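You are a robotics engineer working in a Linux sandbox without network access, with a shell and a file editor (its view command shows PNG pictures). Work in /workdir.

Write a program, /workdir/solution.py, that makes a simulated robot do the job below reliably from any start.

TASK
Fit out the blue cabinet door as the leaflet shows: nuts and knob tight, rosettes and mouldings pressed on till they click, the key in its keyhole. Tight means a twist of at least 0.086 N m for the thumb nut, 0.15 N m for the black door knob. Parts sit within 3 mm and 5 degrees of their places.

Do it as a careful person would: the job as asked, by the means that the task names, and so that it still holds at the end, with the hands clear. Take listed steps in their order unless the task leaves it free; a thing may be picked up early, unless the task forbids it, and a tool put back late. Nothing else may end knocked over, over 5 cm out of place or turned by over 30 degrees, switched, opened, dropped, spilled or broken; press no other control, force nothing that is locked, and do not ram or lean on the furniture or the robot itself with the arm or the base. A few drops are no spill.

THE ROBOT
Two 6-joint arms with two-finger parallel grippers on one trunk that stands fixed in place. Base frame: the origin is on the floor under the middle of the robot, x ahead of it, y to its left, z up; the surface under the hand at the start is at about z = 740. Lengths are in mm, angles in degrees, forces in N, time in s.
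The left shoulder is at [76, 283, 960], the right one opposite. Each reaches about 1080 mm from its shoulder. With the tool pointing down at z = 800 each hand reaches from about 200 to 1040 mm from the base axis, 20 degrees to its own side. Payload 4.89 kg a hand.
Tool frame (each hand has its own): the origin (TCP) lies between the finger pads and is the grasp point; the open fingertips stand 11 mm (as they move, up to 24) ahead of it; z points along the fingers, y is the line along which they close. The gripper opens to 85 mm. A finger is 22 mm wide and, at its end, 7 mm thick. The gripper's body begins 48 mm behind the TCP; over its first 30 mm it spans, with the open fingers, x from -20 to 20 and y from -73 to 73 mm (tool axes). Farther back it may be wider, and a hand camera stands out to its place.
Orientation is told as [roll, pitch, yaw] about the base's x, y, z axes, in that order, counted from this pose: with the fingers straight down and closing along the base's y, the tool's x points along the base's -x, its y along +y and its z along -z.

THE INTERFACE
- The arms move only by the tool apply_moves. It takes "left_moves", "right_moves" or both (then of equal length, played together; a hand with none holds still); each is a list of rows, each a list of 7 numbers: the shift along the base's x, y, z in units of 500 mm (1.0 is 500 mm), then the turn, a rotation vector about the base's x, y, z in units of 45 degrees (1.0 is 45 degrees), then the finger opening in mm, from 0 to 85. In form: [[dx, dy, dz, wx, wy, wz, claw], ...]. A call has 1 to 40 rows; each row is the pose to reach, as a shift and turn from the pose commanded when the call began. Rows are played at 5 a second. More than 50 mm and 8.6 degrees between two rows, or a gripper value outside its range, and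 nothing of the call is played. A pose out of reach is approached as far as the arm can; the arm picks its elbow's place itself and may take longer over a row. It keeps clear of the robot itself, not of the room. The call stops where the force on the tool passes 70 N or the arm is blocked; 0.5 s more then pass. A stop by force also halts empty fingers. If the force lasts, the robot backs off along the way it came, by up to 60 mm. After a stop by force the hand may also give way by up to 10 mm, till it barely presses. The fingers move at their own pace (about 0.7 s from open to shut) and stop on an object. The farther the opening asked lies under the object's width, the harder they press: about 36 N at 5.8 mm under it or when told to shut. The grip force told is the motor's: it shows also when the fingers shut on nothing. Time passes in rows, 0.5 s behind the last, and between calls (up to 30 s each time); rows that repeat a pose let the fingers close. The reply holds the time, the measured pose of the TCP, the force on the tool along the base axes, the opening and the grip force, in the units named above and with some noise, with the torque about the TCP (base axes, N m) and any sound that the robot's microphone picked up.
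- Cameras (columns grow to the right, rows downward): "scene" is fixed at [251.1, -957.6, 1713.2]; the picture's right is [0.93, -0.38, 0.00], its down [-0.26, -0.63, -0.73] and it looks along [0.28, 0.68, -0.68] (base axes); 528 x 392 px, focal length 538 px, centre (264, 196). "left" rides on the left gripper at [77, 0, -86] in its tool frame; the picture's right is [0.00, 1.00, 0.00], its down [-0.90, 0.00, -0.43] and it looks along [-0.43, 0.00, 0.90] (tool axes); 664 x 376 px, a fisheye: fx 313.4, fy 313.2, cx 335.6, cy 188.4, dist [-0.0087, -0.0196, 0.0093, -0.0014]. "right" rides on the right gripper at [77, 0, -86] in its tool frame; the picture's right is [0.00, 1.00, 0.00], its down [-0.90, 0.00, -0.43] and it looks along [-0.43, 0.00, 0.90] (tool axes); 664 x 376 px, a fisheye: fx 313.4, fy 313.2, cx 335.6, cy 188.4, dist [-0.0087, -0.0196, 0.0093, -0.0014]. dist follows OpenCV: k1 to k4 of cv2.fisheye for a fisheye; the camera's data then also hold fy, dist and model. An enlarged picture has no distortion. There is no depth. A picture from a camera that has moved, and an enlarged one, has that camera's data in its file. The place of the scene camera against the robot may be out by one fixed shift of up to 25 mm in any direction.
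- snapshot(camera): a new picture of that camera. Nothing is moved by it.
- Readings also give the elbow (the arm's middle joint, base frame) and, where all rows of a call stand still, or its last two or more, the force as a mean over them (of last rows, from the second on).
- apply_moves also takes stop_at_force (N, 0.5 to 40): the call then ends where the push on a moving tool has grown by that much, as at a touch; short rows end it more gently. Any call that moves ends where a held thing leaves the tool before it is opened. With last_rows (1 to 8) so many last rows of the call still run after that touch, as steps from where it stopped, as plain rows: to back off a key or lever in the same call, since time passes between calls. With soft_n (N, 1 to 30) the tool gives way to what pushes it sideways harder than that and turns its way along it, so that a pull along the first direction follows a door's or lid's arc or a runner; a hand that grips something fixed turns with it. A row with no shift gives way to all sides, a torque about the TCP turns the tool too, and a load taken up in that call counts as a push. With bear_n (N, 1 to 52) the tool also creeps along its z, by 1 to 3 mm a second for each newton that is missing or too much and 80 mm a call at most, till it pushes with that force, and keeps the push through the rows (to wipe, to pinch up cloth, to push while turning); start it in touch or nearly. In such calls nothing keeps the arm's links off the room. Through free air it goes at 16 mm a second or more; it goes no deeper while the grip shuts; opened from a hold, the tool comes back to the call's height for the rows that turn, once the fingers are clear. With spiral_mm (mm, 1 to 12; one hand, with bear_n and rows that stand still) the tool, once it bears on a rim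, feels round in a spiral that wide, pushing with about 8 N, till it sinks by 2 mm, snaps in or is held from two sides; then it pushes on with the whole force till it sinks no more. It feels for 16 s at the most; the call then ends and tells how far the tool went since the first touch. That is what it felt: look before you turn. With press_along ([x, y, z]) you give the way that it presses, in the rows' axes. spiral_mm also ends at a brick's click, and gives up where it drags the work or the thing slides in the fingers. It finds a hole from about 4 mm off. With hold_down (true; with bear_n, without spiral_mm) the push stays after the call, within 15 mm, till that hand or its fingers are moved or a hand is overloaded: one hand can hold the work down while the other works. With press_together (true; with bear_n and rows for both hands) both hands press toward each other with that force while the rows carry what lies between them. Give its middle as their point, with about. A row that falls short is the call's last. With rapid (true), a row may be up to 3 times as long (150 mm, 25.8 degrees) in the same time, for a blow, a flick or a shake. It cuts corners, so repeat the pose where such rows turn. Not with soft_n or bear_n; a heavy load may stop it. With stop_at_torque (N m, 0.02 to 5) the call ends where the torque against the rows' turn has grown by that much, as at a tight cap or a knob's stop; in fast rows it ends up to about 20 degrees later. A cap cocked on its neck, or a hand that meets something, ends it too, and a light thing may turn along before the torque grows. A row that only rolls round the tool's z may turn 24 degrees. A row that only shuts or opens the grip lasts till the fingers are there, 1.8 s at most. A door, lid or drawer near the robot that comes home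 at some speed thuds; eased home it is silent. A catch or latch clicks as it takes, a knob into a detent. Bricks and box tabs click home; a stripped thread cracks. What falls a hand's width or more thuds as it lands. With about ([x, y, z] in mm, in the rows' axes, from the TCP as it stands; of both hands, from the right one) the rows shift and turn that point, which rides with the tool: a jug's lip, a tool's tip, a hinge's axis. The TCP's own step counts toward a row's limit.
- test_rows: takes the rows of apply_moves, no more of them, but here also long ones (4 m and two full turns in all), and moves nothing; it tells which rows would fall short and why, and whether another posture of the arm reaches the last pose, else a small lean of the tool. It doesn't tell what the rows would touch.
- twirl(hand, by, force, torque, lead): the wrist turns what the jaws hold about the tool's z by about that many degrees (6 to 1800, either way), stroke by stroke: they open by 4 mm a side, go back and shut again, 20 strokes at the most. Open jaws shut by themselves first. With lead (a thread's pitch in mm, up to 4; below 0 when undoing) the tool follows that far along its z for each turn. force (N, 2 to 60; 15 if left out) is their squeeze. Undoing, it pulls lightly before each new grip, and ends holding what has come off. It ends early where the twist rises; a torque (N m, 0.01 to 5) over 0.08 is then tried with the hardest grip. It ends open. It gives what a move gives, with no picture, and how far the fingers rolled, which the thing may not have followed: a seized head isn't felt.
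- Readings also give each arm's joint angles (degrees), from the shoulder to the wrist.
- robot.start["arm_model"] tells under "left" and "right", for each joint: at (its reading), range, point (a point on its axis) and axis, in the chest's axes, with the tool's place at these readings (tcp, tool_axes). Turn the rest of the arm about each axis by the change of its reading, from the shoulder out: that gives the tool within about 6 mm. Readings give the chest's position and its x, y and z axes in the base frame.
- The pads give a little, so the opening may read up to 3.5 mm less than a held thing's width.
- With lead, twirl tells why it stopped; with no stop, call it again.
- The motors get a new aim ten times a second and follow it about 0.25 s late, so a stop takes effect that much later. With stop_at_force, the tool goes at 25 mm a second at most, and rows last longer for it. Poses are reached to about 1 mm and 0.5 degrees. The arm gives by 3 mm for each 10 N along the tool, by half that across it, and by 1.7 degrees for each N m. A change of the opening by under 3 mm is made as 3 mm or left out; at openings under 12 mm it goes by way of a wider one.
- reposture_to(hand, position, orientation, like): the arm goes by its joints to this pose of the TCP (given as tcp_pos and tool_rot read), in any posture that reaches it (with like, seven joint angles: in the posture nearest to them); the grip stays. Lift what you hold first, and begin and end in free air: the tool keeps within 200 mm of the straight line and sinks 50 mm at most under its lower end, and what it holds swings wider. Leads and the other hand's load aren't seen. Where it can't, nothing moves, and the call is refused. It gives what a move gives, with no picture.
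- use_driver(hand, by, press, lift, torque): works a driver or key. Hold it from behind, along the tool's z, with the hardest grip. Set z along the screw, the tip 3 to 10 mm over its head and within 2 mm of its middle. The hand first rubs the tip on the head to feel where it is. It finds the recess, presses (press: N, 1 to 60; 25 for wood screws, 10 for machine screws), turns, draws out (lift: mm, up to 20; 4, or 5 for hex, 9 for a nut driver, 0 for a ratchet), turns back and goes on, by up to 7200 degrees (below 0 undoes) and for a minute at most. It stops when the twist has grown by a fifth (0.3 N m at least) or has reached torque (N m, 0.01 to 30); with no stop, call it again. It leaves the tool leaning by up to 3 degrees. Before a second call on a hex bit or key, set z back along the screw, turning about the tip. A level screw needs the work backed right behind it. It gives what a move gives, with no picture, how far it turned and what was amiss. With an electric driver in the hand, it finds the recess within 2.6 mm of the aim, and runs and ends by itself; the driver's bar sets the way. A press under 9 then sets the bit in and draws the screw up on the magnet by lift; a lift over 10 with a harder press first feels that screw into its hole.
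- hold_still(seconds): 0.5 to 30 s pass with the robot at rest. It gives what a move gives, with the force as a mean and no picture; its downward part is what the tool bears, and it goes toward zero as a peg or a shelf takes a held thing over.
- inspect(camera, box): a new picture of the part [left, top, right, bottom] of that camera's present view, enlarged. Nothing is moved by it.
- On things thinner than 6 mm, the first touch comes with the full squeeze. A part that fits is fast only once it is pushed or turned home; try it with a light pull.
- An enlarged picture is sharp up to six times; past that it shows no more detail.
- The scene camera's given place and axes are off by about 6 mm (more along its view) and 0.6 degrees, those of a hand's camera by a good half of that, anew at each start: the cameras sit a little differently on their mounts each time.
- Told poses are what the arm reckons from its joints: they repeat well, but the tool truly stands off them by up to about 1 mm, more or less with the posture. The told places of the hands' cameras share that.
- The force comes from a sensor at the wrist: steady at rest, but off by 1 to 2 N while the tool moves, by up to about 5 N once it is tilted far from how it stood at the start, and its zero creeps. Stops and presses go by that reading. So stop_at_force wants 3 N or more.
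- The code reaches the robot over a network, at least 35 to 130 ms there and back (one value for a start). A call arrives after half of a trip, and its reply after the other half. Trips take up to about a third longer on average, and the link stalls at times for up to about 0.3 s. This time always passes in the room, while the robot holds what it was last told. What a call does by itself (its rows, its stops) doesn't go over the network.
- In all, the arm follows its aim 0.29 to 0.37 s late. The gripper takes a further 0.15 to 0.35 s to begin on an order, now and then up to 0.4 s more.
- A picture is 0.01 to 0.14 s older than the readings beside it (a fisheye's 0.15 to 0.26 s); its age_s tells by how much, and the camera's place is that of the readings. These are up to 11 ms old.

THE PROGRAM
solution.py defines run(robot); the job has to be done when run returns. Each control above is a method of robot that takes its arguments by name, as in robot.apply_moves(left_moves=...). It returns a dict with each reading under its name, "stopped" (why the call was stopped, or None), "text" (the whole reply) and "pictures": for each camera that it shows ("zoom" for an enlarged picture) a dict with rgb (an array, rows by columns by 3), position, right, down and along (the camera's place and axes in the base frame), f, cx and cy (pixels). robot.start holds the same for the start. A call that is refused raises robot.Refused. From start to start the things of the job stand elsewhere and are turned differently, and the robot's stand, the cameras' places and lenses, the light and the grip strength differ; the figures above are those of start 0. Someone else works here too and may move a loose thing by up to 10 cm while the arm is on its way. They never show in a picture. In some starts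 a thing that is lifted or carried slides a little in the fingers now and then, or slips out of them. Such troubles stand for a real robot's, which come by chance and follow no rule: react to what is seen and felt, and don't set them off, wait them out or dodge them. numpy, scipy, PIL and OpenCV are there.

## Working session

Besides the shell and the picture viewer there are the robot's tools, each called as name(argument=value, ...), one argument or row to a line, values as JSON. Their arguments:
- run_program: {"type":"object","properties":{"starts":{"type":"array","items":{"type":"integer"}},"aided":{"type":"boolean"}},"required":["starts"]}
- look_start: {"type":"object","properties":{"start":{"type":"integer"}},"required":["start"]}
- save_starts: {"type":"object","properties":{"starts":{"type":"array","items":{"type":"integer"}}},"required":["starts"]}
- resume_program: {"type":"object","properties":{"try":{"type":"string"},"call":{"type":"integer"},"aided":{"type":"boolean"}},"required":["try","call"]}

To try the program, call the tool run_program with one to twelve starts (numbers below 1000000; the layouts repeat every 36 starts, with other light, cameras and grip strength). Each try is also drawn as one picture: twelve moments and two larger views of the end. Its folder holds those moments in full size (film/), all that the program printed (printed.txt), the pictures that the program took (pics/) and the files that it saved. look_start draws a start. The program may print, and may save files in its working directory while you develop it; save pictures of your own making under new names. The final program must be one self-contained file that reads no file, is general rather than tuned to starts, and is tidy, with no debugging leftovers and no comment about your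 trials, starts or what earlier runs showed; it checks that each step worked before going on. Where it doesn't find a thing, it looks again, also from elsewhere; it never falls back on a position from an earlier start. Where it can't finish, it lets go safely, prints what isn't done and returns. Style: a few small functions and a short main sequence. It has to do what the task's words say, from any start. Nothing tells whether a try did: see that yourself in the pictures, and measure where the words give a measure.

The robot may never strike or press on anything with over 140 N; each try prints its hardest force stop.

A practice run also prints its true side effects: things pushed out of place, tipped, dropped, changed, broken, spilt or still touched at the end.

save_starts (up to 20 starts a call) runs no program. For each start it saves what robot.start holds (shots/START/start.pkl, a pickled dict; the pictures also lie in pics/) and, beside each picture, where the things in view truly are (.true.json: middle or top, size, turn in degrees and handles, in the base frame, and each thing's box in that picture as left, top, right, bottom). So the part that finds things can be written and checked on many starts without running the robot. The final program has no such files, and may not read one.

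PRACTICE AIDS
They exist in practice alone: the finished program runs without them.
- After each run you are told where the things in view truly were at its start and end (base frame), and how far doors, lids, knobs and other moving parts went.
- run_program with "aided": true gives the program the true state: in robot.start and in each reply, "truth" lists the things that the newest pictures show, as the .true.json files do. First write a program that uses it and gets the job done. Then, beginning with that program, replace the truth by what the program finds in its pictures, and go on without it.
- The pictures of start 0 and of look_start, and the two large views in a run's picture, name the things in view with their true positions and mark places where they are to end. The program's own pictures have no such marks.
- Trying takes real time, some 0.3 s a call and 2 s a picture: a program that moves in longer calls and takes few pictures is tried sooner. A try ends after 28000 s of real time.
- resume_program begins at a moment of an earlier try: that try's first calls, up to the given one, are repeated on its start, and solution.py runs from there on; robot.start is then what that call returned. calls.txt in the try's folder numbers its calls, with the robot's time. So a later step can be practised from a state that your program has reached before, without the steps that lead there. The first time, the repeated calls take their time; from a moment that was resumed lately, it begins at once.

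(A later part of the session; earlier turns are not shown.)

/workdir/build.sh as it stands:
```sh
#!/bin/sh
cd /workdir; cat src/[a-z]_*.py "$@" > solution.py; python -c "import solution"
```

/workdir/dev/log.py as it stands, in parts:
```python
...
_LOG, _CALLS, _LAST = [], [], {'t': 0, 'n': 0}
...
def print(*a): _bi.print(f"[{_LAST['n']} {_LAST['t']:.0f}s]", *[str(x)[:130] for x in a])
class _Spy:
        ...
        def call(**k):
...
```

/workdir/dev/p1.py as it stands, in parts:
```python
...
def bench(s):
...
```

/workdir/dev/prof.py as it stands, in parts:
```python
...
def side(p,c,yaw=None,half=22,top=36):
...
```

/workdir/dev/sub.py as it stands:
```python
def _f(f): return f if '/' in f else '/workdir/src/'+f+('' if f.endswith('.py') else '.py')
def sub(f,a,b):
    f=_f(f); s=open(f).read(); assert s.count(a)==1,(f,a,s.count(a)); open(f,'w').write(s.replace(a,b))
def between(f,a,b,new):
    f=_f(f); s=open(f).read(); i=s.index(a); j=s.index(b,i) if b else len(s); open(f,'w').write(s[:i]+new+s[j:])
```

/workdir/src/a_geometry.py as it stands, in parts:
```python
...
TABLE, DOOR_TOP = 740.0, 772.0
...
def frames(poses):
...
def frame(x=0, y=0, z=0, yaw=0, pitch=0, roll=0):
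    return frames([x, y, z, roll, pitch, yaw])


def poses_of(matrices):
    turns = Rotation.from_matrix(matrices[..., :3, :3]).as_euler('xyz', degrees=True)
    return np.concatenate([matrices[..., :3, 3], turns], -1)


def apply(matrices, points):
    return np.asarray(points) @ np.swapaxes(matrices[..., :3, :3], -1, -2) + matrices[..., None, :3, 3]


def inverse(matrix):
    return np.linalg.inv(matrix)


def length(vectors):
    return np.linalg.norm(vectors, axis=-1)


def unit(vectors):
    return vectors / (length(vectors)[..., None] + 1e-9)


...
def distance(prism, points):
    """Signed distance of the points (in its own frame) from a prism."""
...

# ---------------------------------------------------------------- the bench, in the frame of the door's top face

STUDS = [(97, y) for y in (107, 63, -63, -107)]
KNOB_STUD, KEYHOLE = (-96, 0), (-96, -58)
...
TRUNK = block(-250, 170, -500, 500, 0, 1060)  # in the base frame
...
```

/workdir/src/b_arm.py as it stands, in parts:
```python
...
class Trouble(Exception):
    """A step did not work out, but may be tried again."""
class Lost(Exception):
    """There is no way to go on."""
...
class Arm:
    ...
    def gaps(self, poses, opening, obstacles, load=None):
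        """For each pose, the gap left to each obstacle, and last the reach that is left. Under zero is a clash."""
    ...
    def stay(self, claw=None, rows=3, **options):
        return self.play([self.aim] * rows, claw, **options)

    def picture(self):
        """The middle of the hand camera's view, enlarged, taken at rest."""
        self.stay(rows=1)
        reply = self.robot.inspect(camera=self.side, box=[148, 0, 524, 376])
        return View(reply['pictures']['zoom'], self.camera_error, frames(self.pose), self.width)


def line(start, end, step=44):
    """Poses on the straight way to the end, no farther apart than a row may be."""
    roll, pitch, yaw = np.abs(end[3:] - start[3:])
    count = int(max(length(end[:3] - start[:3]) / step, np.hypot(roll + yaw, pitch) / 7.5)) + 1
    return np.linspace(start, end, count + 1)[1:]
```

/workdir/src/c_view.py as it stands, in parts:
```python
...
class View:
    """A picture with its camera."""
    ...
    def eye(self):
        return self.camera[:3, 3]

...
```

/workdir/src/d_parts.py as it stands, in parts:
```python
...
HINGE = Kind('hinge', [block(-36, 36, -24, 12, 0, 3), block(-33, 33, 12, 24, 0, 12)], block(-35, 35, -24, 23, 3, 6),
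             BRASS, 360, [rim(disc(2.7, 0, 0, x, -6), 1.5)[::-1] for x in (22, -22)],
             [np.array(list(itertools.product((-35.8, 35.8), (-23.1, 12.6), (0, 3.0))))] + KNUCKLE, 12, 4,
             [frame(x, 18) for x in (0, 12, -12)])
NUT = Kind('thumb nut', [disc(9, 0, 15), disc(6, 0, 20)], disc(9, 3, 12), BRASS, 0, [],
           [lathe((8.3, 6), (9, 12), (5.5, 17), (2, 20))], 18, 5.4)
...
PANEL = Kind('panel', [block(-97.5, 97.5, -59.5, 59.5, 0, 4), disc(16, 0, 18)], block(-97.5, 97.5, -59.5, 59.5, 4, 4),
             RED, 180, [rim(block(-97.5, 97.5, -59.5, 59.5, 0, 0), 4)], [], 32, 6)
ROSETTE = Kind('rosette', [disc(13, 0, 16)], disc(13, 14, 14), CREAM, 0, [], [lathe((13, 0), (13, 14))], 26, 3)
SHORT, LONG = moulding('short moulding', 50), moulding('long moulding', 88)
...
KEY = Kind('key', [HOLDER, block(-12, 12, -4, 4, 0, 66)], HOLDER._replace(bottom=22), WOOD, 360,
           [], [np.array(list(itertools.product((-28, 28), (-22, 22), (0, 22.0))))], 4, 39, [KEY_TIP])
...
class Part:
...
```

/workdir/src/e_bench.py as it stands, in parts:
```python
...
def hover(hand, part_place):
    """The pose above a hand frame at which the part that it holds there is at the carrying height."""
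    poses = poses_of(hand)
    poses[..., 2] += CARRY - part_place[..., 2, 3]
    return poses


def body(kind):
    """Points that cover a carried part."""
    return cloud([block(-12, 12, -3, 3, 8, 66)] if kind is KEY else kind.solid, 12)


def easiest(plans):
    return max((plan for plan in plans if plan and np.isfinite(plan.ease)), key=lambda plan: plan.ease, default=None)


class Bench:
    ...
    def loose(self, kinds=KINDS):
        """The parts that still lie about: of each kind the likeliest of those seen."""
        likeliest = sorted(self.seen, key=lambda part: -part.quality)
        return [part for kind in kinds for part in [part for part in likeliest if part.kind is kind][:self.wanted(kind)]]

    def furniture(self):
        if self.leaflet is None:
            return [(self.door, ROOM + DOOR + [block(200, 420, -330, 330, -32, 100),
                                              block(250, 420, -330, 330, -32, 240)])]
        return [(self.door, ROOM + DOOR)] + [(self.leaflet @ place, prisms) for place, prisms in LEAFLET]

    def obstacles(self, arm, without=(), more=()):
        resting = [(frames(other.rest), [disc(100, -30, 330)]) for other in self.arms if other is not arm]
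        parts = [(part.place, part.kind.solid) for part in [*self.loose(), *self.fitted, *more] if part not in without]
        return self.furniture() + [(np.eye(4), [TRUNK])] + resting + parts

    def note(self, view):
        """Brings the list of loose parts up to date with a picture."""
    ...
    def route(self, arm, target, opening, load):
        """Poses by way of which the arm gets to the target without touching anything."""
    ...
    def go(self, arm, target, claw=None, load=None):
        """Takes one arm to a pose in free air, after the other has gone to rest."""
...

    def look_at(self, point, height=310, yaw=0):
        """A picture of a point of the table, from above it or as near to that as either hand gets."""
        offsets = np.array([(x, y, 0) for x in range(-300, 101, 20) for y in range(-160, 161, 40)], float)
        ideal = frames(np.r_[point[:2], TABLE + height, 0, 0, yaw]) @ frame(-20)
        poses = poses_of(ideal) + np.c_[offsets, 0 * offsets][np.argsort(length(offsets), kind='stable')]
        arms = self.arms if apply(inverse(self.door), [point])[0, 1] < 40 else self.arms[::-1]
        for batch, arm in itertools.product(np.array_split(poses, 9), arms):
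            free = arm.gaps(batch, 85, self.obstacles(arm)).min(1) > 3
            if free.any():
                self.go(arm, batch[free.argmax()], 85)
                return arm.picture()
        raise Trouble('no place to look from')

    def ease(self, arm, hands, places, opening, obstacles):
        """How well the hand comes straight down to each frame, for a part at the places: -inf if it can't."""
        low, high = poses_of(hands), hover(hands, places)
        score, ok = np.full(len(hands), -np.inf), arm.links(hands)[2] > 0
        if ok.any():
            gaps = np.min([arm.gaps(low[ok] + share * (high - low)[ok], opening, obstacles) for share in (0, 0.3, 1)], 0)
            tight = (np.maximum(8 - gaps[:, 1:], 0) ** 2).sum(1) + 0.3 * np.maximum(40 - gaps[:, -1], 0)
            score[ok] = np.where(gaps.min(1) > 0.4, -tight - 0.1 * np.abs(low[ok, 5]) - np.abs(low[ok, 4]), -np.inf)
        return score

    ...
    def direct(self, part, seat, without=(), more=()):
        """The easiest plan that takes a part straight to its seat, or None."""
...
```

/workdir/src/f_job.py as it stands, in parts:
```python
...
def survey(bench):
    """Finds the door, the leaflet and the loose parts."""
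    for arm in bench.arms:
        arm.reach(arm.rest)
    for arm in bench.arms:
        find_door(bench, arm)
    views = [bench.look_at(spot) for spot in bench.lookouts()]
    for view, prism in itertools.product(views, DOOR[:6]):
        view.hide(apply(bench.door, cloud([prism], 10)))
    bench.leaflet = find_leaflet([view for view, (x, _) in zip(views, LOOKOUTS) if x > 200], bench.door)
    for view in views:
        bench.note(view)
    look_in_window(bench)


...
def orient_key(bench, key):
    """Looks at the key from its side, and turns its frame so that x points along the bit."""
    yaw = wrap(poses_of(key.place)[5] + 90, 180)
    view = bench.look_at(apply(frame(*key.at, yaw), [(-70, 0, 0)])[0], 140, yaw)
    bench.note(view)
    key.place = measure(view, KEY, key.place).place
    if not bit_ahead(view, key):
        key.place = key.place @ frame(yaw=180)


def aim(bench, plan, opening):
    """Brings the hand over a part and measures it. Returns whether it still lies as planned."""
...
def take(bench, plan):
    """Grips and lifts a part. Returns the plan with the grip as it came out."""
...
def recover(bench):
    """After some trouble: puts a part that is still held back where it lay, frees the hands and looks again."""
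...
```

View /tmp/a.png

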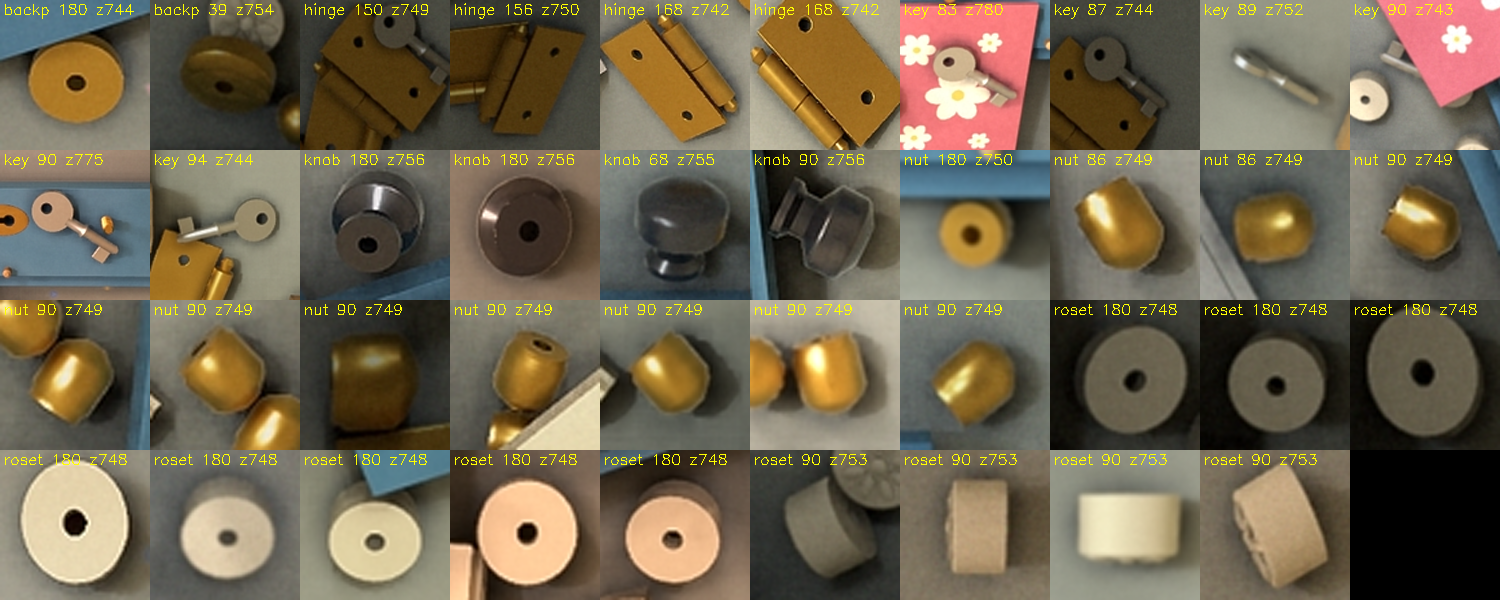

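```bash
cd /workdir; python - <<'E'
import sys; sys.path.insert(0,'dev')
from sub import *
between('b_arm','    def picture(self):','def line(start','''    def picture(self, point=None, radius=0):
        """An enlarged picture, taken at rest, of the middle of the camera's view or of a ball round a point."""
        self.stay(rows=1)
        middle, half = np.array([336, 188]), 188
        if point is not None:
            local = apply(inverse(frames(self.pose) @ self.CAMERA), [point])[0]
            half = np.clip(313 * radius / length(local), 75, 188)
            middle = np.clip(middle + 313 * unit(local[:2]) * np.arccos(unit(local)[2]), half, 2 * middle - half - [8, 0])
        reply = self.robot.inspect(camera=self.side, box=[int(side) for side in (*middle - half, *middle + half)])
        return View(reply['pictures']['zoom'], self.camera_error, frames(self.pose), self.width)


''')
between('e_bench','    def look_at(self','    def ease(self','''    def arms_for(self, point):
        """Both arms, first the one on the point's side."""
        return self.arms if apply(inverse(self.door), [point])[0, 1] < 40 else self.arms[::-1]

    def look_at(self, point, height=310, yaw=0):
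        """A picture of a point of the table, from above it or as near to that as either hand gets."""
        offsets = np.array([(x, y, 0) for x in range(-300, 101, 20) for y in range(-160, 161, 40)], float)
        ideal = frames(np.r_[point[:2], TABLE + height, 0, 0, yaw]) @ frame(-20)
        poses = poses_of(ideal) + np.c_[offsets, 0 * offsets][np.argsort(length(offsets), kind='stable')]
        for batch, arm in itertools.product(np.array_split(poses, 9), self.arms_for(point)):
            free = arm.gaps(batch, 85, self.obstacles(arm)).min(1) > 3
            if free.any():
                self.go(arm, batch[free.argmax()], 85)
                return arm.picture()
        raise Trouble('no place to look from')

    def look_round(self, point, radius):
        """Close pictures of a ball round a point, from four directions that are free and far apart."""
        yaw, slant, far = np.array(list(itertools.product(range(0, 360, 20), (10, 24, 38), (190, 240, 300)))).T
        sights = frames(np.c_[np.zeros((len(yaw), 4)), -slant, yaw])[:, :3, 2]
        eyes = np.c_[point + sights * (far + radius)[:, None], np.zeros((len(yaw), 2)), yaw]
        poses = poses_of(frames(eyes) @ frame(*-Arm.CAMERA[:3, 3]))
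        rays = point + sights[:, None] * np.arange(15, 200, 8)[:, None]
        clear = clearance(rays, self.furniture() + solids(self.fitted)).min(1)
        arms = self.arms_for(point)
        merit = np.array([np.where(arm.gaps(poses, 85, self.obstacles(arm)).min(1) > 3, -8.0 * rank, -np.inf)
                          for rank, arm in enumerate(arms)]) + 3 * np.minimum(clear, 7) - far / 12
        apart, views = slant / 5, []
        for _ in range(4):
            rank, best = np.unravel_index((merit + apart).argmax(), merit.shape)
            self.go(arms[rank], poses[best], 85)
            views.append(arms[rank].picture(point, radius))
            angles = np.degrees(np.arccos(np.clip(sights @ sights[best], -1, 1)))
            apart = np.minimum(apart, angles) if len(views) > 1 else angles
        return views

''')
sub('e_bench','''        parts = [(part.place, part.kind.solid) for part in [*self.loose(), *self.fitted, *more] if part not in without]
        return self.furniture() + [(np.eye(4), [TRUNK])] + resting + parts''','''        parts = [part for part in [*self.loose(), *self.fitted, *more] if part not in without]
        return self.furniture() + [(np.eye(4), [TRUNK])] + resting + solids(parts)''')
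sub('e_bench','def easiest(plans):','''def solids(parts):
    return [(part.place, part.kind.solid) for part in parts]


def easiest(plans):''')
sub('a_geometry','''

# ---------------------------------------------------------------- the bench''','''

def clearance(points, obstacles):
    """Signed distance of the points from the nearest of some obstacles, each a frame with its prisms."""
    points = np.float32(points)
    return np.min([distance(prism, local) for place, prisms in obstacles
                   for local in [apply(np.float32(inverse(place)), points)] for prism in prisms], 0)


# ---------------------------------------------------------------- the bench''')
sub('f_job','''    bench.note(view)
    key.place = measure''','''    key.place = measure''')
E
cat > dev/drop.py <<'E'


def make_reachable(bench, parts, seat): raise Lost('skip')
Bench.shut_in = lambda self: iter(())
def search(bench, kind, near): raise Lost('skip')
def screw_down(arm, kind, pose): return True
def advance(bench, seat):
    parts = [p for p in bench.loose([seat.kind]) if all(length(p.at[:2] - d) > 25 for d in _dropped)]
    if not parts: raise Lost('skip')
    if seat.kind is KEY: orient_key(bench, parts[0])
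    plan = easiest([bench.direct(part, seat) for part in parts])
    if plan is None: raise Lost('skip')
    if aim(bench, plan, seat.kind.opening): install(bench, plan, seat)
def fit(bench, seat):
    done = len(bench.fitted)
    for _ in range(2):
        try:
            advance(bench, seat)
        except Lost: break
        except Trouble as t:
            print(t)
            try: recover(bench)
            except Trouble: pass
        if len(bench.fitted) > done: return
    bench.fitted.append(Part(seat.kind, frame(2000)))
_real, _dropped = install, []
def install(bench, plan, seat):
    rng = np.random.default_rng(int(abs(plan.part.at[0] * 1000)))
    arm, kind = plan.arm, seat.kind
    if kind is SHORT or rng.random() > {NUT: 0.5, ROSETTE: 0.5, HINGE: 0.5, PANEL: 0.3, LONG: 0.9}.get(kind, 0.85):
        return _real(bench, plan, seat)
    plan = take(bench, plan)
    target = bench.route(arm, hover(plan.goal @ plan.grip, plan.goal), arm.width, apply(inverse(plan.grip), body(kind)))[0]
    way = line(arm.aim, target, 30)[:30]
    k = rng.integers(0, max(len(way) - 1, 1))
    way[:, 3] += np.minimum(np.arange(len(way)) + 1, 5) * rng.uniform(-3, 3)
    here, ahead = frames(arm.aim), frames(way)
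    turns = Rotation.from_matrix(ahead[:, :3, :3] @ here[:3, :3].T).as_rotvec(degrees=True)
    rows = np.c_[(ahead[:, :3, 3] - here[:3, 3]) / 500, turns / 45, np.where(np.arange(len(way)) >= k, kind.width + 12, 0)]
    arm.call('apply_moves', **{arm.side + '_moves': rows.tolist()}, rapid=True)
    arm.claw = kind.width + 12
    arm.stay()
    bench.held = None
    bench.fitted.append(Part(kind, frame(2000)))
    at, truth = way[min(k + 1, len(way) - 1), :3], []
    def overview():
        for yaw in (0, 100, -100):
            bench.look_at(at, 230, yaw); truth.extend(_LAST['reply'].get('truth') or [])
    overview()
    known = [p.at[:2] for p in bench.loose() + bench.fitted] + _dropped
    name = {'knob': 'door knob'}.get(kind.name, kind.name)
    new = [t for t in truth if name in t['name'] and all(length(t['centre'][:2] - q) > 7 for q in known)]
    if new:
        centre = np.array(min(new, key=lambda t: length(t['centre'][:2] - at[:2]))['centre'], float)
        _dropped.append(centre[:2])
        bench.look_round(centre + rng.normal(0, 2, 3), length(body(kind)[:, :2]).max() + 25 + 15 * (kind is KEY))
E
./build.sh dev/drop.py dev/log.py
```

```text
(no output)
```

run_program(
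  starts=[37,38,39,41,42,44,45,46,49,52],
  aided=true,
)

```text
start 37: the program ran to its end; ended at 763 s after 447 calls; force stops 0; side effects: none; picture: runs/020_start37/film.png
truly, at the start (base frame, mm): brass hinge middle [951.0, 257.0, 746.0], turned 61.0 degrees; brass hinge middle [567.0, 311.0, 746.0], turned 21.0 degrees; knob backplate middle [875.0, 108.0, 744.0], turned 86.0 degrees; stencilled panel middle [587.0, -307.0, 749.0], turned -94.0 degrees; cabinet key middle [826.0, 308.0, 777.0], turned -64.0 degrees; thumb nut middle [689.0, 261.0, 750.0], turned -34.0 degrees; thumb nut middle [796.0, 219.0, 750.0], turned -23.0 degrees; thumb nut middle [736.0, 413.0, 750.0], turned 124.0 degrees; thumb nut middle [777.0, 119.0, 750.0], turned -3.0 degrees; black door knob middle [514.0, -10.0, 756.0], turned -81.0 degrees; carved rosette middle [658.0, 412.0, 748.0], turned -113.0 degrees; carved rosette middle [655.0, 180.0, 748.0], turned 22.0 degrees; carved rosette middle [923.0, 412.0, 748.0], turned -101.0 degrees; carved rosette middle [671.0, 332.0, 748.0], turned 66.0 degrees; long moulding middle [736.0, -317.0, 746.0], turned -77.0 degrees; long moulding middle [819.0, -372.0, 746.0], turned -95.0 degrees
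truly, at the end (base frame, mm): brass hinge middle [874.0, -44.0, 742.0], turned -31.0 degrees; brass hinge middle [824.0, 45.0, 778.0], turned -90.0 degrees; stencilled panel middle [720.0, -40.0, 776.0], turned -90.0 degrees; cabinet key middle [761.0, 140.0, 743.0], turned 141.0 degrees; thumb nut middle [817.0, 23.0, 790.0], turned -33.0 degrees; thumb nut middle [820.0, 189.0, 749.0], turned -45.0 degrees; thumb nut middle [736.0, 413.0, 750.0], turned 124.0 degrees; thumb nut middle [777.0, 119.0, 750.0], turned -3.0 degrees; black door knob middle [576.0, -55.0, 756.0], turned -86.0 degrees; carved rosette middle [658.0, 412.0, 748.0], turned -113.0 degrees; carved rosette middle [666.0, 124.0, 753.0], turned 72.0 degrees; carved rosette middle [923.0, 412.0, 748.0], turned -101.0 degrees; carved rosette middle [671.0, 332.0, 748.0], turned 66.0 degrees; long moulding middle [759.0, -295.0, 746.0], turned -61.0 degrees; long moulding middle [820.0, -373.0, 746.0], turned -95.0 degrees; short moulding middle [720.0, 62.0, 779.0], turned -90.0 degrees
[385 655s] the right arm was stopped in row 6 (right hand): the force on the tool changed by as much as was asked; the commanded pose now lie
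[398 674s] the right arm was stopped in row 6 (right hand): the force on the tool changed by as much as was asked; the commanded pose now lie
[447 763s] fitted 18

start 38: the program ran to its end; ended at 831 s after 508 calls; force stops 0; side effects: none; picture: runs/020_start38/film.png
truly, at the start (base frame, mm): brass hinge middle [495.0, 49.0, 746.0], turned -28.0 degrees; brass hinge middle [658.0, 447.0, 746.0], turned -154.0 degrees; knob backplate middle [624.0, 227.0, 744.0], turned 178.0 degrees; stencilled panel middle [497.0, -241.0, 749.0], turned 107.0 degrees; cabinet key middle [817.0, 327.0, 777.0], turned -66.0 degrees; thumb nut middle [434.0, 305.0, 750.0], turned 83.0 degrees; thumb nut middle [479.0, 124.0, 750.0], turned 42.0 degrees; thumb nut middle [565.0, 217.0, 750.0], turned -74.0 degrees; thumb nut middle [793.0, 183.0, 750.0], turned -55.0 degrees; black door knob middle [512.0, 281.0, 756.0], turned -25.0 degrees; carved rosette middle [708.0, 185.0, 748.0], turned 115.0 degrees; carved rosette middle [660.0, 362.0, 748.0], turned 19.0 degrees; carved rosette middle [800.0, 35.0, 748.0], turned -121.0 degrees; carved rosette middle [747.0, 334.0, 748.0], turned 139.0 degrees; long moulding middle [713.0, -395.0, 746.0], turned -92.0 degrees; long moulding middle [761.0, -339.0, 746.0], turned -98.0 degrees
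truly, at the end (base frame, mm): brass hinge middle [774.0, 46.0, 778.0], turned -90.0 degrees; brass hinge middle [658.0, 447.0, 746.0], turned -154.0 degrees; knob backplate middle [598.0, 95.0, 776.0], turned 176.0 degrees; stencilled panel middle [670.0, -40.0, 776.0], turned 90.0 degrees; cabinet key middle [574.0, -98.0, 785.0], turned -90.0 degrees; thumb nut middle [456.0, 366.0, 750.0], turned 108.0 degrees; thumb nut middle [767.0, 67.0, 790.0], turned 37.0 degrees; thumb nut middle [586.0, 181.0, 749.0], turned -158.0 degrees; thumb nut middle [797.0, 169.0, 749.0], turned 27.0 degrees; black door knob middle [574.0, -40.0, 803.0], turned -25.0 degrees; carved rosette middle [722.0, 152.0, 748.0], turned 130.0 degrees; carved rosette middle [620.0, 66.0, 785.0], turned 71.0 degrees; carved rosette middle [800.0, 35.0, 748.0], turned -121.0 degrees; carved rosette middle [740.0, 77.0, 785.0], turned 69.0 degrees; long moulding middle [613.0, -94.0, 781.0], turned -70.0 degrees; long moulding middle [748.0, -227.0, 746.0], turned -145.0 degrees
[168 260s] the thumb nut is not in the fingers as it should be
[183 280s] the left arm was stopped in row 4 (left hand): the held thing left the tool; the commanded pose is now the measured one
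[391 637s] the short moulding does not go on
[441 720s] the right arm was stopped in row 4 (right hand): the held thing left the tool; the commanded pose is now the measured one
[508 831s] fitted 18

start 39: the program ran to its end; ended at 1011 s after 588 calls; force stops 0; side effects: none; picture: runs/020_start39/film.png
truly, at the start (base frame, mm): brass hinge middle [686.0, 268.0, 746.0], turned 163.0 degrees; brass hinge middle [503.0, 337.0, 746.0], turned 141.0 degrees; knob backplate middle [948.0, 319.0, 744.0], turned -111.0 degrees; stencilled panel middle [562.0, -307.0, 749.0], turned 74.0 degrees; cabinet key middle [876.0, 323.0, 777.0], turned -106.0 degrees; thumb nut middle [783.0, 171.0, 750.0], turned 169.0 degrees; thumb nut middle [910.0, 2.0, 750.0], turned 77.0 degrees; thumb nut middle [627.0, 424.0, 750.0], turned 81.0 degrees; thumb nut middle [757.0, 276.0, 750.0], turned -168.0 degrees; black door knob middle [880.0, 207.0, 756.0], turned 135.0 degrees; carved rosette middle [757.0, 13.0, 748.0], turned 111.0 degrees; carved rosette middle [778.0, -51.0, 748.0], turned -136.0 degrees; carved rosette middle [801.0, 368.0, 748.0], turned 175.0 degrees; carved rosette middle [843.0, 467.0, 748.0], turned -15.0 degrees; long moulding middle [797.0, -334.0, 746.0], turned -103.0 degrees; long moulding middle [918.0, -443.0, 746.0], turned 98.0 degrees
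truly, at the end (base frame, mm): brass hinge middle [713.0, 206.0, 746.0], turned 142.0 degrees; brass hinge middle [503.0, 337.0, 746.0], turned 141.0 degrees; knob backplate middle [766.0, 78.0, 776.0], turned -99.0 degrees; stencilled panel middle [561.0, -308.0, 749.0], turned 74.0 degrees; cabinet key middle [835.0, 231.0, 752.0], turned -105.0 degrees; thumb nut middle [867.0, 23.0, 790.0], turned 123.0 degrees; thumb nut middle [910.0, 2.0, 750.0], turned 77.0 degrees; thumb nut middle [627.0, 424.0, 750.0], turned 81.0 degrees; thumb nut middle [735.0, 204.0, 752.0], turned 108.0 degrees; black door knob middle [746.0, -22.0, 755.0], turned -89.0 degrees; carved rosette middle [706.0, 62.0, 780.0], turned -78.0 degrees; carved rosette middle [762.0, -102.0, 748.0], turned -167.0 degrees; carved rosette middle [834.0, 62.0, 780.0], turned 169.0 degrees; carved rosette middle [843.0, 467.0, 748.0], turned -15.0 degrees; long moulding middle [784.0, -247.0, 746.0], turned -148.0 degrees; long moulding middle [918.0, -443.0, 746.0], turned 98.0 degrees
[137 222s] the thumb nut does not go on
[294 498s] the panel does not go on
[326 552s] the panel does not go on
[444 763s] the short moulding does not go on
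[476 814s] the short moulding does not go on
[588 1011s] fitted 18

start 41: the program ran to its end; ended at 829 s after 473 calls; force stops 0; side effects: none; picture: runs/020_start41/film.png
truly, at the start (base frame, mm): brass hinge middle [557.0, 9.0, 746.0], turned -172.0 degrees; brass hinge middle [764.0, 464.0, 746.0], turned -106.0 degrees; knob backplate middle [577.0, 116.0, 744.0], turned 151.0 degrees; stencilled panel middle [466.0, -220.0, 749.0], turned -153.0 degrees; cabinet key middle [844.0, 280.0, 777.0], turned -65.0 degrees; thumb nut middle [454.0, 335.0, 750.0], turned -162.0 degrees; thumb nut middle [685.0, 212.0, 750.0], turned -53.0 degrees; thumb nut middle [717.0, 34.0, 750.0], turned 28.0 degrees; thumb nut middle [493.0, 178.0, 750.0], turned -113.0 degrees; black door knob middle [717.0, -77.0, 756.0], turned -168.0 degrees; carved rosette middle [979.0, 356.0, 748.0], turned 63.0 degrees; carved rosette middle [803.0, 134.0, 748.0], turned -95.0 degrees; carved rosette middle [895.0, 383.0, 748.0], turned 99.0 degrees; carved rosette middle [740.0, 346.0, 748.0], turned -59.0 degrees; long moulding middle [700.0, -351.0, 746.0], turned -80.0 degrees; long moulding middle [1033.0, -366.0, 746.0], turned -110.0 degrees
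truly, at the end (base frame, mm): brass hinge middle [824.0, 44.0, 778.0], turned -90.0 degrees; brass hinge middle [764.0, 464.0, 746.0], turned -106.0 degrees; knob backplate middle [623.0, -40.0, 776.0], turned 151.0 degrees; stencilled panel middle [720.0, -41.0, 779.0], turned -90.0 degrees; cabinet key middle [760.0, 147.0, 743.0], turned -26.0 degrees; thumb nut middle [517.0, 288.0, 750.0], turned 175.0 degrees; thumb nut middle [744.0, -71.0, 749.0], turned -17.0 degrees; thumb nut middle [717.0, 34.0, 750.0], turned 28.0 degrees; thumb nut middle [540.0, 203.0, 749.0], turned -170.0 degrees; black door knob middle [694.0, 20.0, 756.0], turned -131.0 degrees; carved rosette middle [979.0, 356.0, 748.0], turned 63.0 degrees; carved rosette middle [761.0, 90.0, 785.0], turned -120.0 degrees; carved rosette middle [785.0, 64.0, 783.0], turned 113.0 degrees; carved rosette middle [740.0, 346.0, 748.0], turned -59.0 degrees; long moulding middle [732.0, -289.0, 746.0], turned -26.0 degrees; long moulding middle [1033.0, -366.0, 746.0], turned -110.0 degrees
[473 829s] fitted 18

start 42: the program ran to its end; ended at 1311 s after 737 calls; force stops 0; side effects: none; picture: runs/020_start42/film.png
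truly, at the start (base frame, mm): brass hinge middle [467.0, 374.0, 746.0], turned -167.0 degrees; brass hinge middle [835.0, 456.0, 746.0], turned -52.0 degrees; knob backplate middle [570.0, 291.0, 744.0], turned -105.0 degrees; stencilled panel middle [380.0, -119.0, 749.0], turned 51.0 degrees; cabinet key middle [650.0, 430.0, 777.0], turned -109.0 degrees; thumb nut middle [411.0, 97.0, 750.0], turned 128.0 degrees; thumb nut middle [594.0, 533.0, 750.0], turned -54.0 degrees; thumb nut middle [378.0, 225.0, 750.0], turned -171.0 degrees; thumb nut middle [370.0, 139.0, 750.0], turned -18.0 degrees; black door knob middle [743.0, 333.0, 756.0], turned 165.0 degrees; carved rosette middle [755.0, -29.0, 748.0], turned 116.0 degrees; carved rosette middle [398.0, 489.0, 748.0], turned -170.0 degrees; carved rosette middle [760.0, 399.0, 748.0], turned 19.0 degrees; carved rosette middle [669.0, 280.0, 748.0], turned -36.0 degrees; long moulding middle [625.0, -211.0, 746.0], turned -65.0 degrees; long moulding middle [887.0, -308.0, 746.0], turned 64.0 degrees
truly, at the end (base frame, mm): brass hinge middle [723.0, 146.0, 778.0], turned -89.0 degrees; brass hinge middle [779.0, 120.0, 742.0], turned -90.0 degrees; knob backplate middle [533.0, 106.0, 776.0], turned -110.0 degrees; stencilled panel middle [595.0, 37.0, 786.0], turned 78.0 degrees; cabinet key middle [579.0, 261.0, 749.0], turned -38.0 degrees; thumb nut middle [717.0, 123.0, 790.0], turned 127.0 degrees; thumb nut middle [643.0, 242.0, 749.0], turned -14.0 degrees; thumb nut middle [556.0, 196.0, 782.0], turned -156.0 degrees; thumb nut middle [717.0, -3.0, 790.0], turned -18.0 degrees; black door knob middle [583.0, 190.0, 787.0], turned 47.0 degrees; carved rosette middle [758.0, 6.0, 753.0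], turned -76.0 degrees; carved rosette middle [462.0, 254.0, 753.0], turned -178.0 degrees; carved rosette middle [549.0, 241.0, 748.0], turned 49.0 degrees; carved rosette middle [660.0, 94.0, 753.0], turned 88.0 degrees; long moulding middle [652.0, -79.0, 780.0], turned -70.0 degrees; long moulding middle [588.0, 21.0, 802.0], turned -70.0 degrees
[486 846s] the rosette does not go on
[574 1007s] the short moulding does not go on
[606 1070s] the short moulding does not go on
[737 1311s] fitted 18

start 44: the program ran to its end; ended at 914 s after 532 calls; force stops 0; side effects: none; picture: runs/020_start44/film.png
truly, at the start (base frame, mm): brass hinge middle [957.0, 337.0, 746.0], turned 23.0 degrees; brass hinge middle [683.0, 186.0, 746.0], turned 156.0 degrees; knob backplate middle [788.0, 205.0, 744.0], turned 83.0 degrees; stencilled panel middle [592.0, -228.0, 749.0], turned 122.0 degrees; cabinet key middle [735.0, 290.0, 777.0], turned -119.0 degrees; thumb nut middle [618.0, 81.0, 750.0], turned -110.0 degrees; thumb nut middle [539.0, 74.0, 750.0], turned 131.0 degrees; thumb nut middle [1056.0, 311.0, 750.0], turned 94.0 degrees; thumb nut middle [580.0, 288.0, 750.0], turned 6.0 degrees; black door knob middle [513.0, 290.0, 756.0], turned 90.0 degrees; carved rosette middle [935.0, 185.0, 748.0], turned -130.0 degrees; carved rosette middle [687.0, 367.0, 748.0], turned 177.0 degrees; carved rosette middle [713.0, 414.0, 748.0], turned 67.0 degrees; carved rosette middle [859.0, 284.0, 748.0], turned 166.0 degrees; long moulding middle [914.0, 45.0, 746.0], turned 77.0 degrees; long moulding middle [810.0, -323.0, 746.0], turned 104.0 degrees
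truly, at the end (base frame, mm): brass hinge middle [935.0, 279.0, 746.0], turned -78.0 degrees; brass hinge middle [675.0, 209.0, 746.0], turned -24.0 degrees; knob backplate middle [767.0, 32.0, 744.0], turned 136.0 degrees; stencilled panel middle [770.0, -40.0, 776.0], turned 90.0 degrees; cabinet key middle [717.0, 25.0, 775.0], turned -178.0 degrees; thumb nut middle [722.0, 81.0, 782.0], turned -102.0 degrees; thumb nut middle [562.0, 73.0, 750.0], turned 109.0 degrees; thumb nut middle [1056.0, 311.0, 750.0], turned 94.0 degrees; thumb nut middle [867.0, -103.0, 790.0], turned 7.0 degrees; black door knob middle [623.0, -50.0, 755.0], turned 47.0 degrees; carved rosette middle [935.0, 185.0, 748.0], turned -130.0 degrees; carved rosette middle [834.0, 62.0, 780.0], turned -139.0 degrees; carved rosette middle [713.0, 414.0, 748.0], turned 67.0 degrees; carved rosette middle [805.0, 214.0, 748.0], turned 168.0 degrees; long moulding middle [914.0, 45.0, 746.0], turned 77.0 degrees; long moulding middle [802.0, -325.0, 749.0], turned 95.0 degrees
[201 342s] the left arm was stopped in row 4 (left hand): the held thing left the tool; the commanded pose is now the measured one
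[399 677s] the left arm was stopped in row 3 (left hand): the force on the tool changed by as much as was asked; the commanded pose now lies 
[480 822s] the right arm was stopped in row 4 (right hand): the held thing left the tool; the commanded pose is now the measured one
[532 914s] fitted 18

start 45: the program ran to its end; ended at 894 s after 516 calls; force stops 0; side effects: none; picture: runs/020_start45/film.png
truly, at the start (base frame, mm): brass hinge middle [704.0, 245.0, 746.0], turned 2.0 degrees; brass hinge middle [785.0, 173.0, 746.0], turned -12.0 degrees; knob backplate middle [408.0, 289.0, 744.0], turned -28.0 degrees; stencilled panel middle [648.0, -335.0, 749.0], turned -97.0 degrees; cabinet key middle [831.0, 286.0, 777.0], turned -79.0 degrees; thumb nut middle [906.0, 347.0, 750.0], turned 5.0 degrees; thumb nut middle [394.0, 102.0, 750.0], turned -43.0 degrees; thumb nut middle [616.0, 220.0, 750.0], turned -169.0 degrees; thumb nut middle [678.0, 435.0, 750.0], turned 83.0 degrees; black door knob middle [857.0, 456.0, 756.0], turned 125.0 degrees; carved rosette middle [505.0, 65.0, 748.0], turned -61.0 degrees; carved rosette middle [814.0, 34.0, 748.0], turned 83.0 degrees; carved rosette middle [524.0, 300.0, 748.0], turned -101.0 degrees; carved rosette middle [649.0, 175.0, 748.0], turned -165.0 degrees; long moulding middle [835.0, -317.0, 746.0], turned 178.0 degrees; long moulding middle [454.0, -351.0, 746.0], turned 111.0 degrees
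truly, at the end (base frame, mm): brass hinge middle [818.0, 41.0, 762.0], turned 19.0 degrees; brass hinge middle [774.0, -124.0, 778.0], turned -89.0 degrees; knob backplate middle [415.0, 273.0, 744.0], turned -25.0 degrees; stencilled panel middle [670.0, -40.0, 776.0], turned -90.0 degrees; cabinet key middle [671.0, 16.0, 775.0], turned 5.0 degrees; thumb nut middle [891.0, 305.0, 750.0], turned 23.0 degrees; thumb nut middle [767.0, 23.0, 790.0], turned -42.0 degrees; thumb nut middle [767.0, 67.0, 790.0], turned -167.0 degrees; thumb nut middle [678.0, 435.0, 750.0], turned 83.0 degrees; black door knob middle [857.0, 456.0, 756.0], turned 125.0 degrees; carved rosette middle [620.0, -27.0, 780.0], turned -46.0 degrees; carved rosette middle [802.0, 28.0, 748.0], turned 60.0 degrees; carved rosette middle [734.0, 62.0, 780.0], turned -59.0 degrees; carved rosette middle [625.0, 227.0, 748.0], turned 172.0 degrees; long moulding middle [828.0, -296.0, 746.0], turned 174.0 degrees; long moulding middle [480.0, -180.0, 746.0], turned 98.0 degrees
[516 894s] fitted 18

start 46: the program ran to its end; ended at 933 s after 546 calls; force stops 0; side effects: none; picture: runs/020_start46/film.png
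truly, at the start (base frame, mm): brass hinge middle [379.0, 310.0, 746.0], turned 153.0 degrees; brass hinge middle [762.0, 480.0, 746.0], turned -107.0 degrees; knob backplate middle [643.0, 283.0, 744.0], turned 47.0 degrees; stencilled panel middle [399.0, -211.0, 749.0], turned -108.0 degrees; cabinet key middle [700.0, 376.0, 777.0], turned -82.0 degrees; thumb nut middle [549.0, 315.0, 750.0], turned 127.0 degrees; thumb nut middle [482.0, 387.0, 750.0], turned -124.0 degrees; thumb nut middle [708.0, 232.0, 750.0], turned -156.0 degrees; thumb nut middle [529.0, 472.0, 750.0], turned 68.0 degrees; black door knob middle [436.0, 22.0, 756.0], turned 30.0 degrees; carved rosette middle [719.0, -176.0, 748.0], turned -106.0 degrees; carved rosette middle [779.0, 240.0, 748.0], turned -141.0 degrees; carved rosette middle [923.0, 359.0, 748.0], turned 178.0 degrees; carved rosette middle [553.0, 209.0, 748.0], turned -136.0 degrees; long moulding middle [573.0, -308.0, 746.0], turned -77.0 degrees; long moulding middle [628.0, -339.0, 746.0], turned -91.0 degrees
truly, at the end (base frame, mm): brass hinge middle [724.0, 94.0, 778.0], turned -90.0 degrees; brass hinge middle [723.0, -75.0, 778.0], turned -90.0 degrees; knob backplate middle [638.0, 274.0, 744.0], turned 37.0 degrees; stencilled panel middle [620.0, 10.0, 776.0], turned -90.0 degrees; cabinet key middle [524.0, -50.0, 785.0], turned -90.0 degrees; thumb nut middle [717.0, -97.0, 790.0], turned 126.0 degrees; thumb nut middle [717.0, 117.0, 790.0], turned -123.0 degrees; thumb nut middle [689.0, 95.0, 781.0], turned -3.0 degrees; thumb nut middle [582.0, 23.0, 749.0], turned -71.0 degrees; black door knob middle [482.0, -1.0, 756.0], turned 10.0 degrees; carved rosette middle [556.0, -92.0, 780.0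], turned -46.0 degrees; carved rosette middle [684.0, -92.0, 780.0], turned -133.0 degrees; carved rosette middle [556.0, 112.0, 780.0], turned 169.0 degrees; carved rosette middle [666.0, 121.0, 780.0], turned -153.0 degrees; long moulding middle [587.0, -271.0, 754.0], turned -59.0 degrees; long moulding middle [629.0, -338.0, 746.0], turned -91.0 degrees
[317 523s] the right arm was stopped in row 1 (right hand): the held thing left the tool; the commanded pose is now the measured one
[367 608s] the rosette is not in the fingers as it should be
[455 766s] the short moulding does not go on
[501 849s] the right arm was stopped in row 1 (right hand): the force on the tool changed by as much as was asked; the commanded pose now lie
[513 866s] the right arm was stopped in row 1 (right hand): the force on the tool changed by as much as was asked; the commanded pose now lie
[546 933s] fitted 18

start 49: the program ran to its end; ended at 1027 s after 591 calls; force stops 0; side effects: none; picture: runs/020_start49/film.png
truly, at the start (base frame, mm): brass hinge middle [562.0, 18.0, 746.0], turned -74.0 degrees; brass hinge middle [520.0, 297.0, 746.0], turned -84.0 degrees; knob backplate middle [631.0, 198.0, 744.0], turned 31.0 degrees; stencilled panel middle [529.0, -263.0, 749.0], turned -53.0 degrees; cabinet key middle [795.0, 294.0, 777.0], turned -94.0 degrees; thumb nut middle [634.0, 336.0, 750.0], turned -152.0 degrees; thumb nut middle [902.0, 456.0, 750.0], turned 6.0 degrees; thumb nut middle [584.0, 253.0, 750.0], turned 100.0 degrees; thumb nut middle [572.0, 109.0, 750.0], turned 117.0 degrees; black door knob middle [866.0, -48.0, 756.0], turned -125.0 degrees; carved rosette middle [856.0, 21.0, 748.0], turned -10.0 degrees; carved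 rosette middle [839.0, 198.0, 748.0], turned 178.0 degrees; carved rosette middle [717.0, 396.0, 748.0], turned -32.0 degrees; carved rosette middle [936.0, 393.0, 748.0], turned 174.0 degrees; long moulding middle [924.0, -389.0, 746.0], turned -114.0 degrees; long moulding middle [725.0, -267.0, 746.0], turned -104.0 degrees
truly, at the end (base frame, mm): brass hinge middle [719.0, -18.0, 746.0], turned -123.0 degrees; brass hinge middle [601.0, 277.0, 754.0], turned -61.0 degrees; knob backplate middle [628.0, 137.0, 776.0], turned 51.0 degrees; stencilled panel middle [530.0, -263.0, 749.0], turned -59.0 degrees; cabinet key middle [804.0, 240.0, 743.0], turned 126.0 degrees; thumb nut middle [817.0, 73.0, 790.0], turned -152.0 degrees; thumb nut middle [902.0, 456.0, 750.0], turned 6.0 degrees; thumb nut middle [584.0, 253.0, 750.0], turned 100.0 degrees; thumb nut middle [680.0, 33.0, 749.0], turned -172.0 degrees; black door knob middle [748.0, -44.0, 758.0], turned 141.0 degrees; carved rosette middle [700.0, -22.0, 751.0], turned -20.0 degrees; carved rosette middle [784.0, -92.0, 780.0], turned 150.0 degrees; carved rosette middle [784.0, 112.0, 780.0], turned -23.0 degrees; carved rosette middle [845.0, 229.0, 753.0], turned -147.0 degrees; long moulding middle [924.0, -389.0, 746.0], turned -114.0 degrees; long moulding middle [737.0, -250.0, 746.0], turned -117.0 degrees
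[202 342s] the left arm was stopped in row 3 (left hand): the force on the tool changed by as much as was asked; the commanded pose now lies 
[315 540s] the panel does not go on
[347 602s] the panel does not go on
[371 638s] the rosette is not in the fingers as it should be
[591 1027s] fitted 18

start 52: the program ran to its end; ended at 964 s after 550 calls; force stops 0; side effects: none; picture: runs/020_start52/film.png
truly, at the start (base frame, mm): brass hinge middle [715.0, 334.0, 746.0], turned -13.0 degrees; brass hinge middle [713.0, 537.0, 746.0], turned 157.0 degrees; knob backplate middle [943.0, 305.0, 744.0], turned -32.0 degrees; stencilled panel middle [612.0, -330.0, 749.0], turned 161.0 degrees; cabinet key middle [784.0, 419.0, 777.0], turned -113.0 degrees; thumb nut middle [495.0, 162.0, 750.0], turned -167.0 degrees; thumb nut middle [550.0, 134.0, 750.0], turned -135.0 degrees; thumb nut middle [678.0, 198.0, 750.0], turned 165.0 degrees; thumb nut middle [982.0, 480.0, 750.0], turned 155.0 degrees; black door knob middle [856.0, 229.0, 756.0], turned -42.0 degrees; carved rosette middle [821.0, 294.0, 748.0], turned -65.0 degrees; carved rosette middle [962.0, 417.0, 748.0], turned -160.0 degrees; carved rosette middle [796.0, 233.0, 748.0], turned 86.0 degrees; carved rosette middle [901.0, 91.0, 748.0], turned -2.0 degrees; long moulding middle [793.0, -358.0, 746.0], turned 97.0 degrees; long moulding middle [892.0, -300.0, 746.0], turned -111.0 degrees
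truly, at the end (base frame, mm): brass hinge middle [874.0, 95.0, 778.0], turned -90.0 degrees; brass hinge middle [713.0, 537.0, 746.0], turned 157.0 degrees; knob backplate middle [684.0, 8.0, 787.0], turned -41.0 degrees; stencilled panel middle [669.0, -192.0, 770.0], turned 136.0 degrees; cabinet key middle [706.0, 71.0, 784.0], turned -96.0 degrees; thumb nut middle [867.0, 73.0, 790.0], turned -166.0 degrees; thumb nut middle [662.0, 127.0, 781.0], turned 175.0 degrees; thumb nut middle [867.0, 117.0, 790.0], turned 164.0 degrees; thumb nut middle [982.0, 480.0, 750.0], turned 155.0 degrees; black door knob middle [942.0, 218.0, 755.0], turned -2.0 degrees; carved rosette middle [775.0, 200.0, 748.0], turned -46.0 degrees; carved rosette middle [784.0, 31.0, 748.0], turned 161.0 degrees; carved rosette middle [804.0, 266.0, 753.0], turned 13.0 degrees; long moulding middle [784.0, -312.0, 746.0], turned 93.0 degrees; long moulding middle [799.0, 5.0, 769.0], turned -147.0 degrees; short moulding middle [770.0, 112.0, 779.0], turned 90.0 degrees
[224 372s] the knob is not in the fingers as it should be
[550 964s] fitted 18
```

```bash
cd /workdir && ls && wc -l src/* && cat build.sh && ls dev && ls -d */ | head -50
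```

```text
build.sh
dev
pics
runs
shots
solution.py
src
start0
  129 src/a_geometry.py
  159 src/b_arm.py
  167 src/c_view.py
  248 src/d_parts.py
  237 src/e_bench.py
  304 src/f_job.py
 1244 total
#!/bin/sh
cd /workdir; cat src/[a-z]_*.py "$@" > solution.py; python -c "import solution"
a1.py
a2.py
a3.py
a4.py
base.py
brief.py
c1.py
cal011.pkl
calls.py
d1.py
d2.py
d3.py
dbg.py
doors.pkl
drop.py
e1.py
e2.py
e3.py
e4.py
e5.py
e6.py
ev.py
fast.py
k1.py
k2.py
k3.py
k4.py
k5.py
l1.py
leaf011.pkl
log.py
look.py
m1.py
m2.py
m3.py
meas.py
mont.py
mp.py
ov.py
p1.py
p2.py
prof.py
q.py
q2.py
res.py
room.py
s1.py
slips.py
sub.py
t.py
truth.pkl
v.py
x1.py
x2.py
dev/
pics/
runs/
shots/
src/
start0/
```

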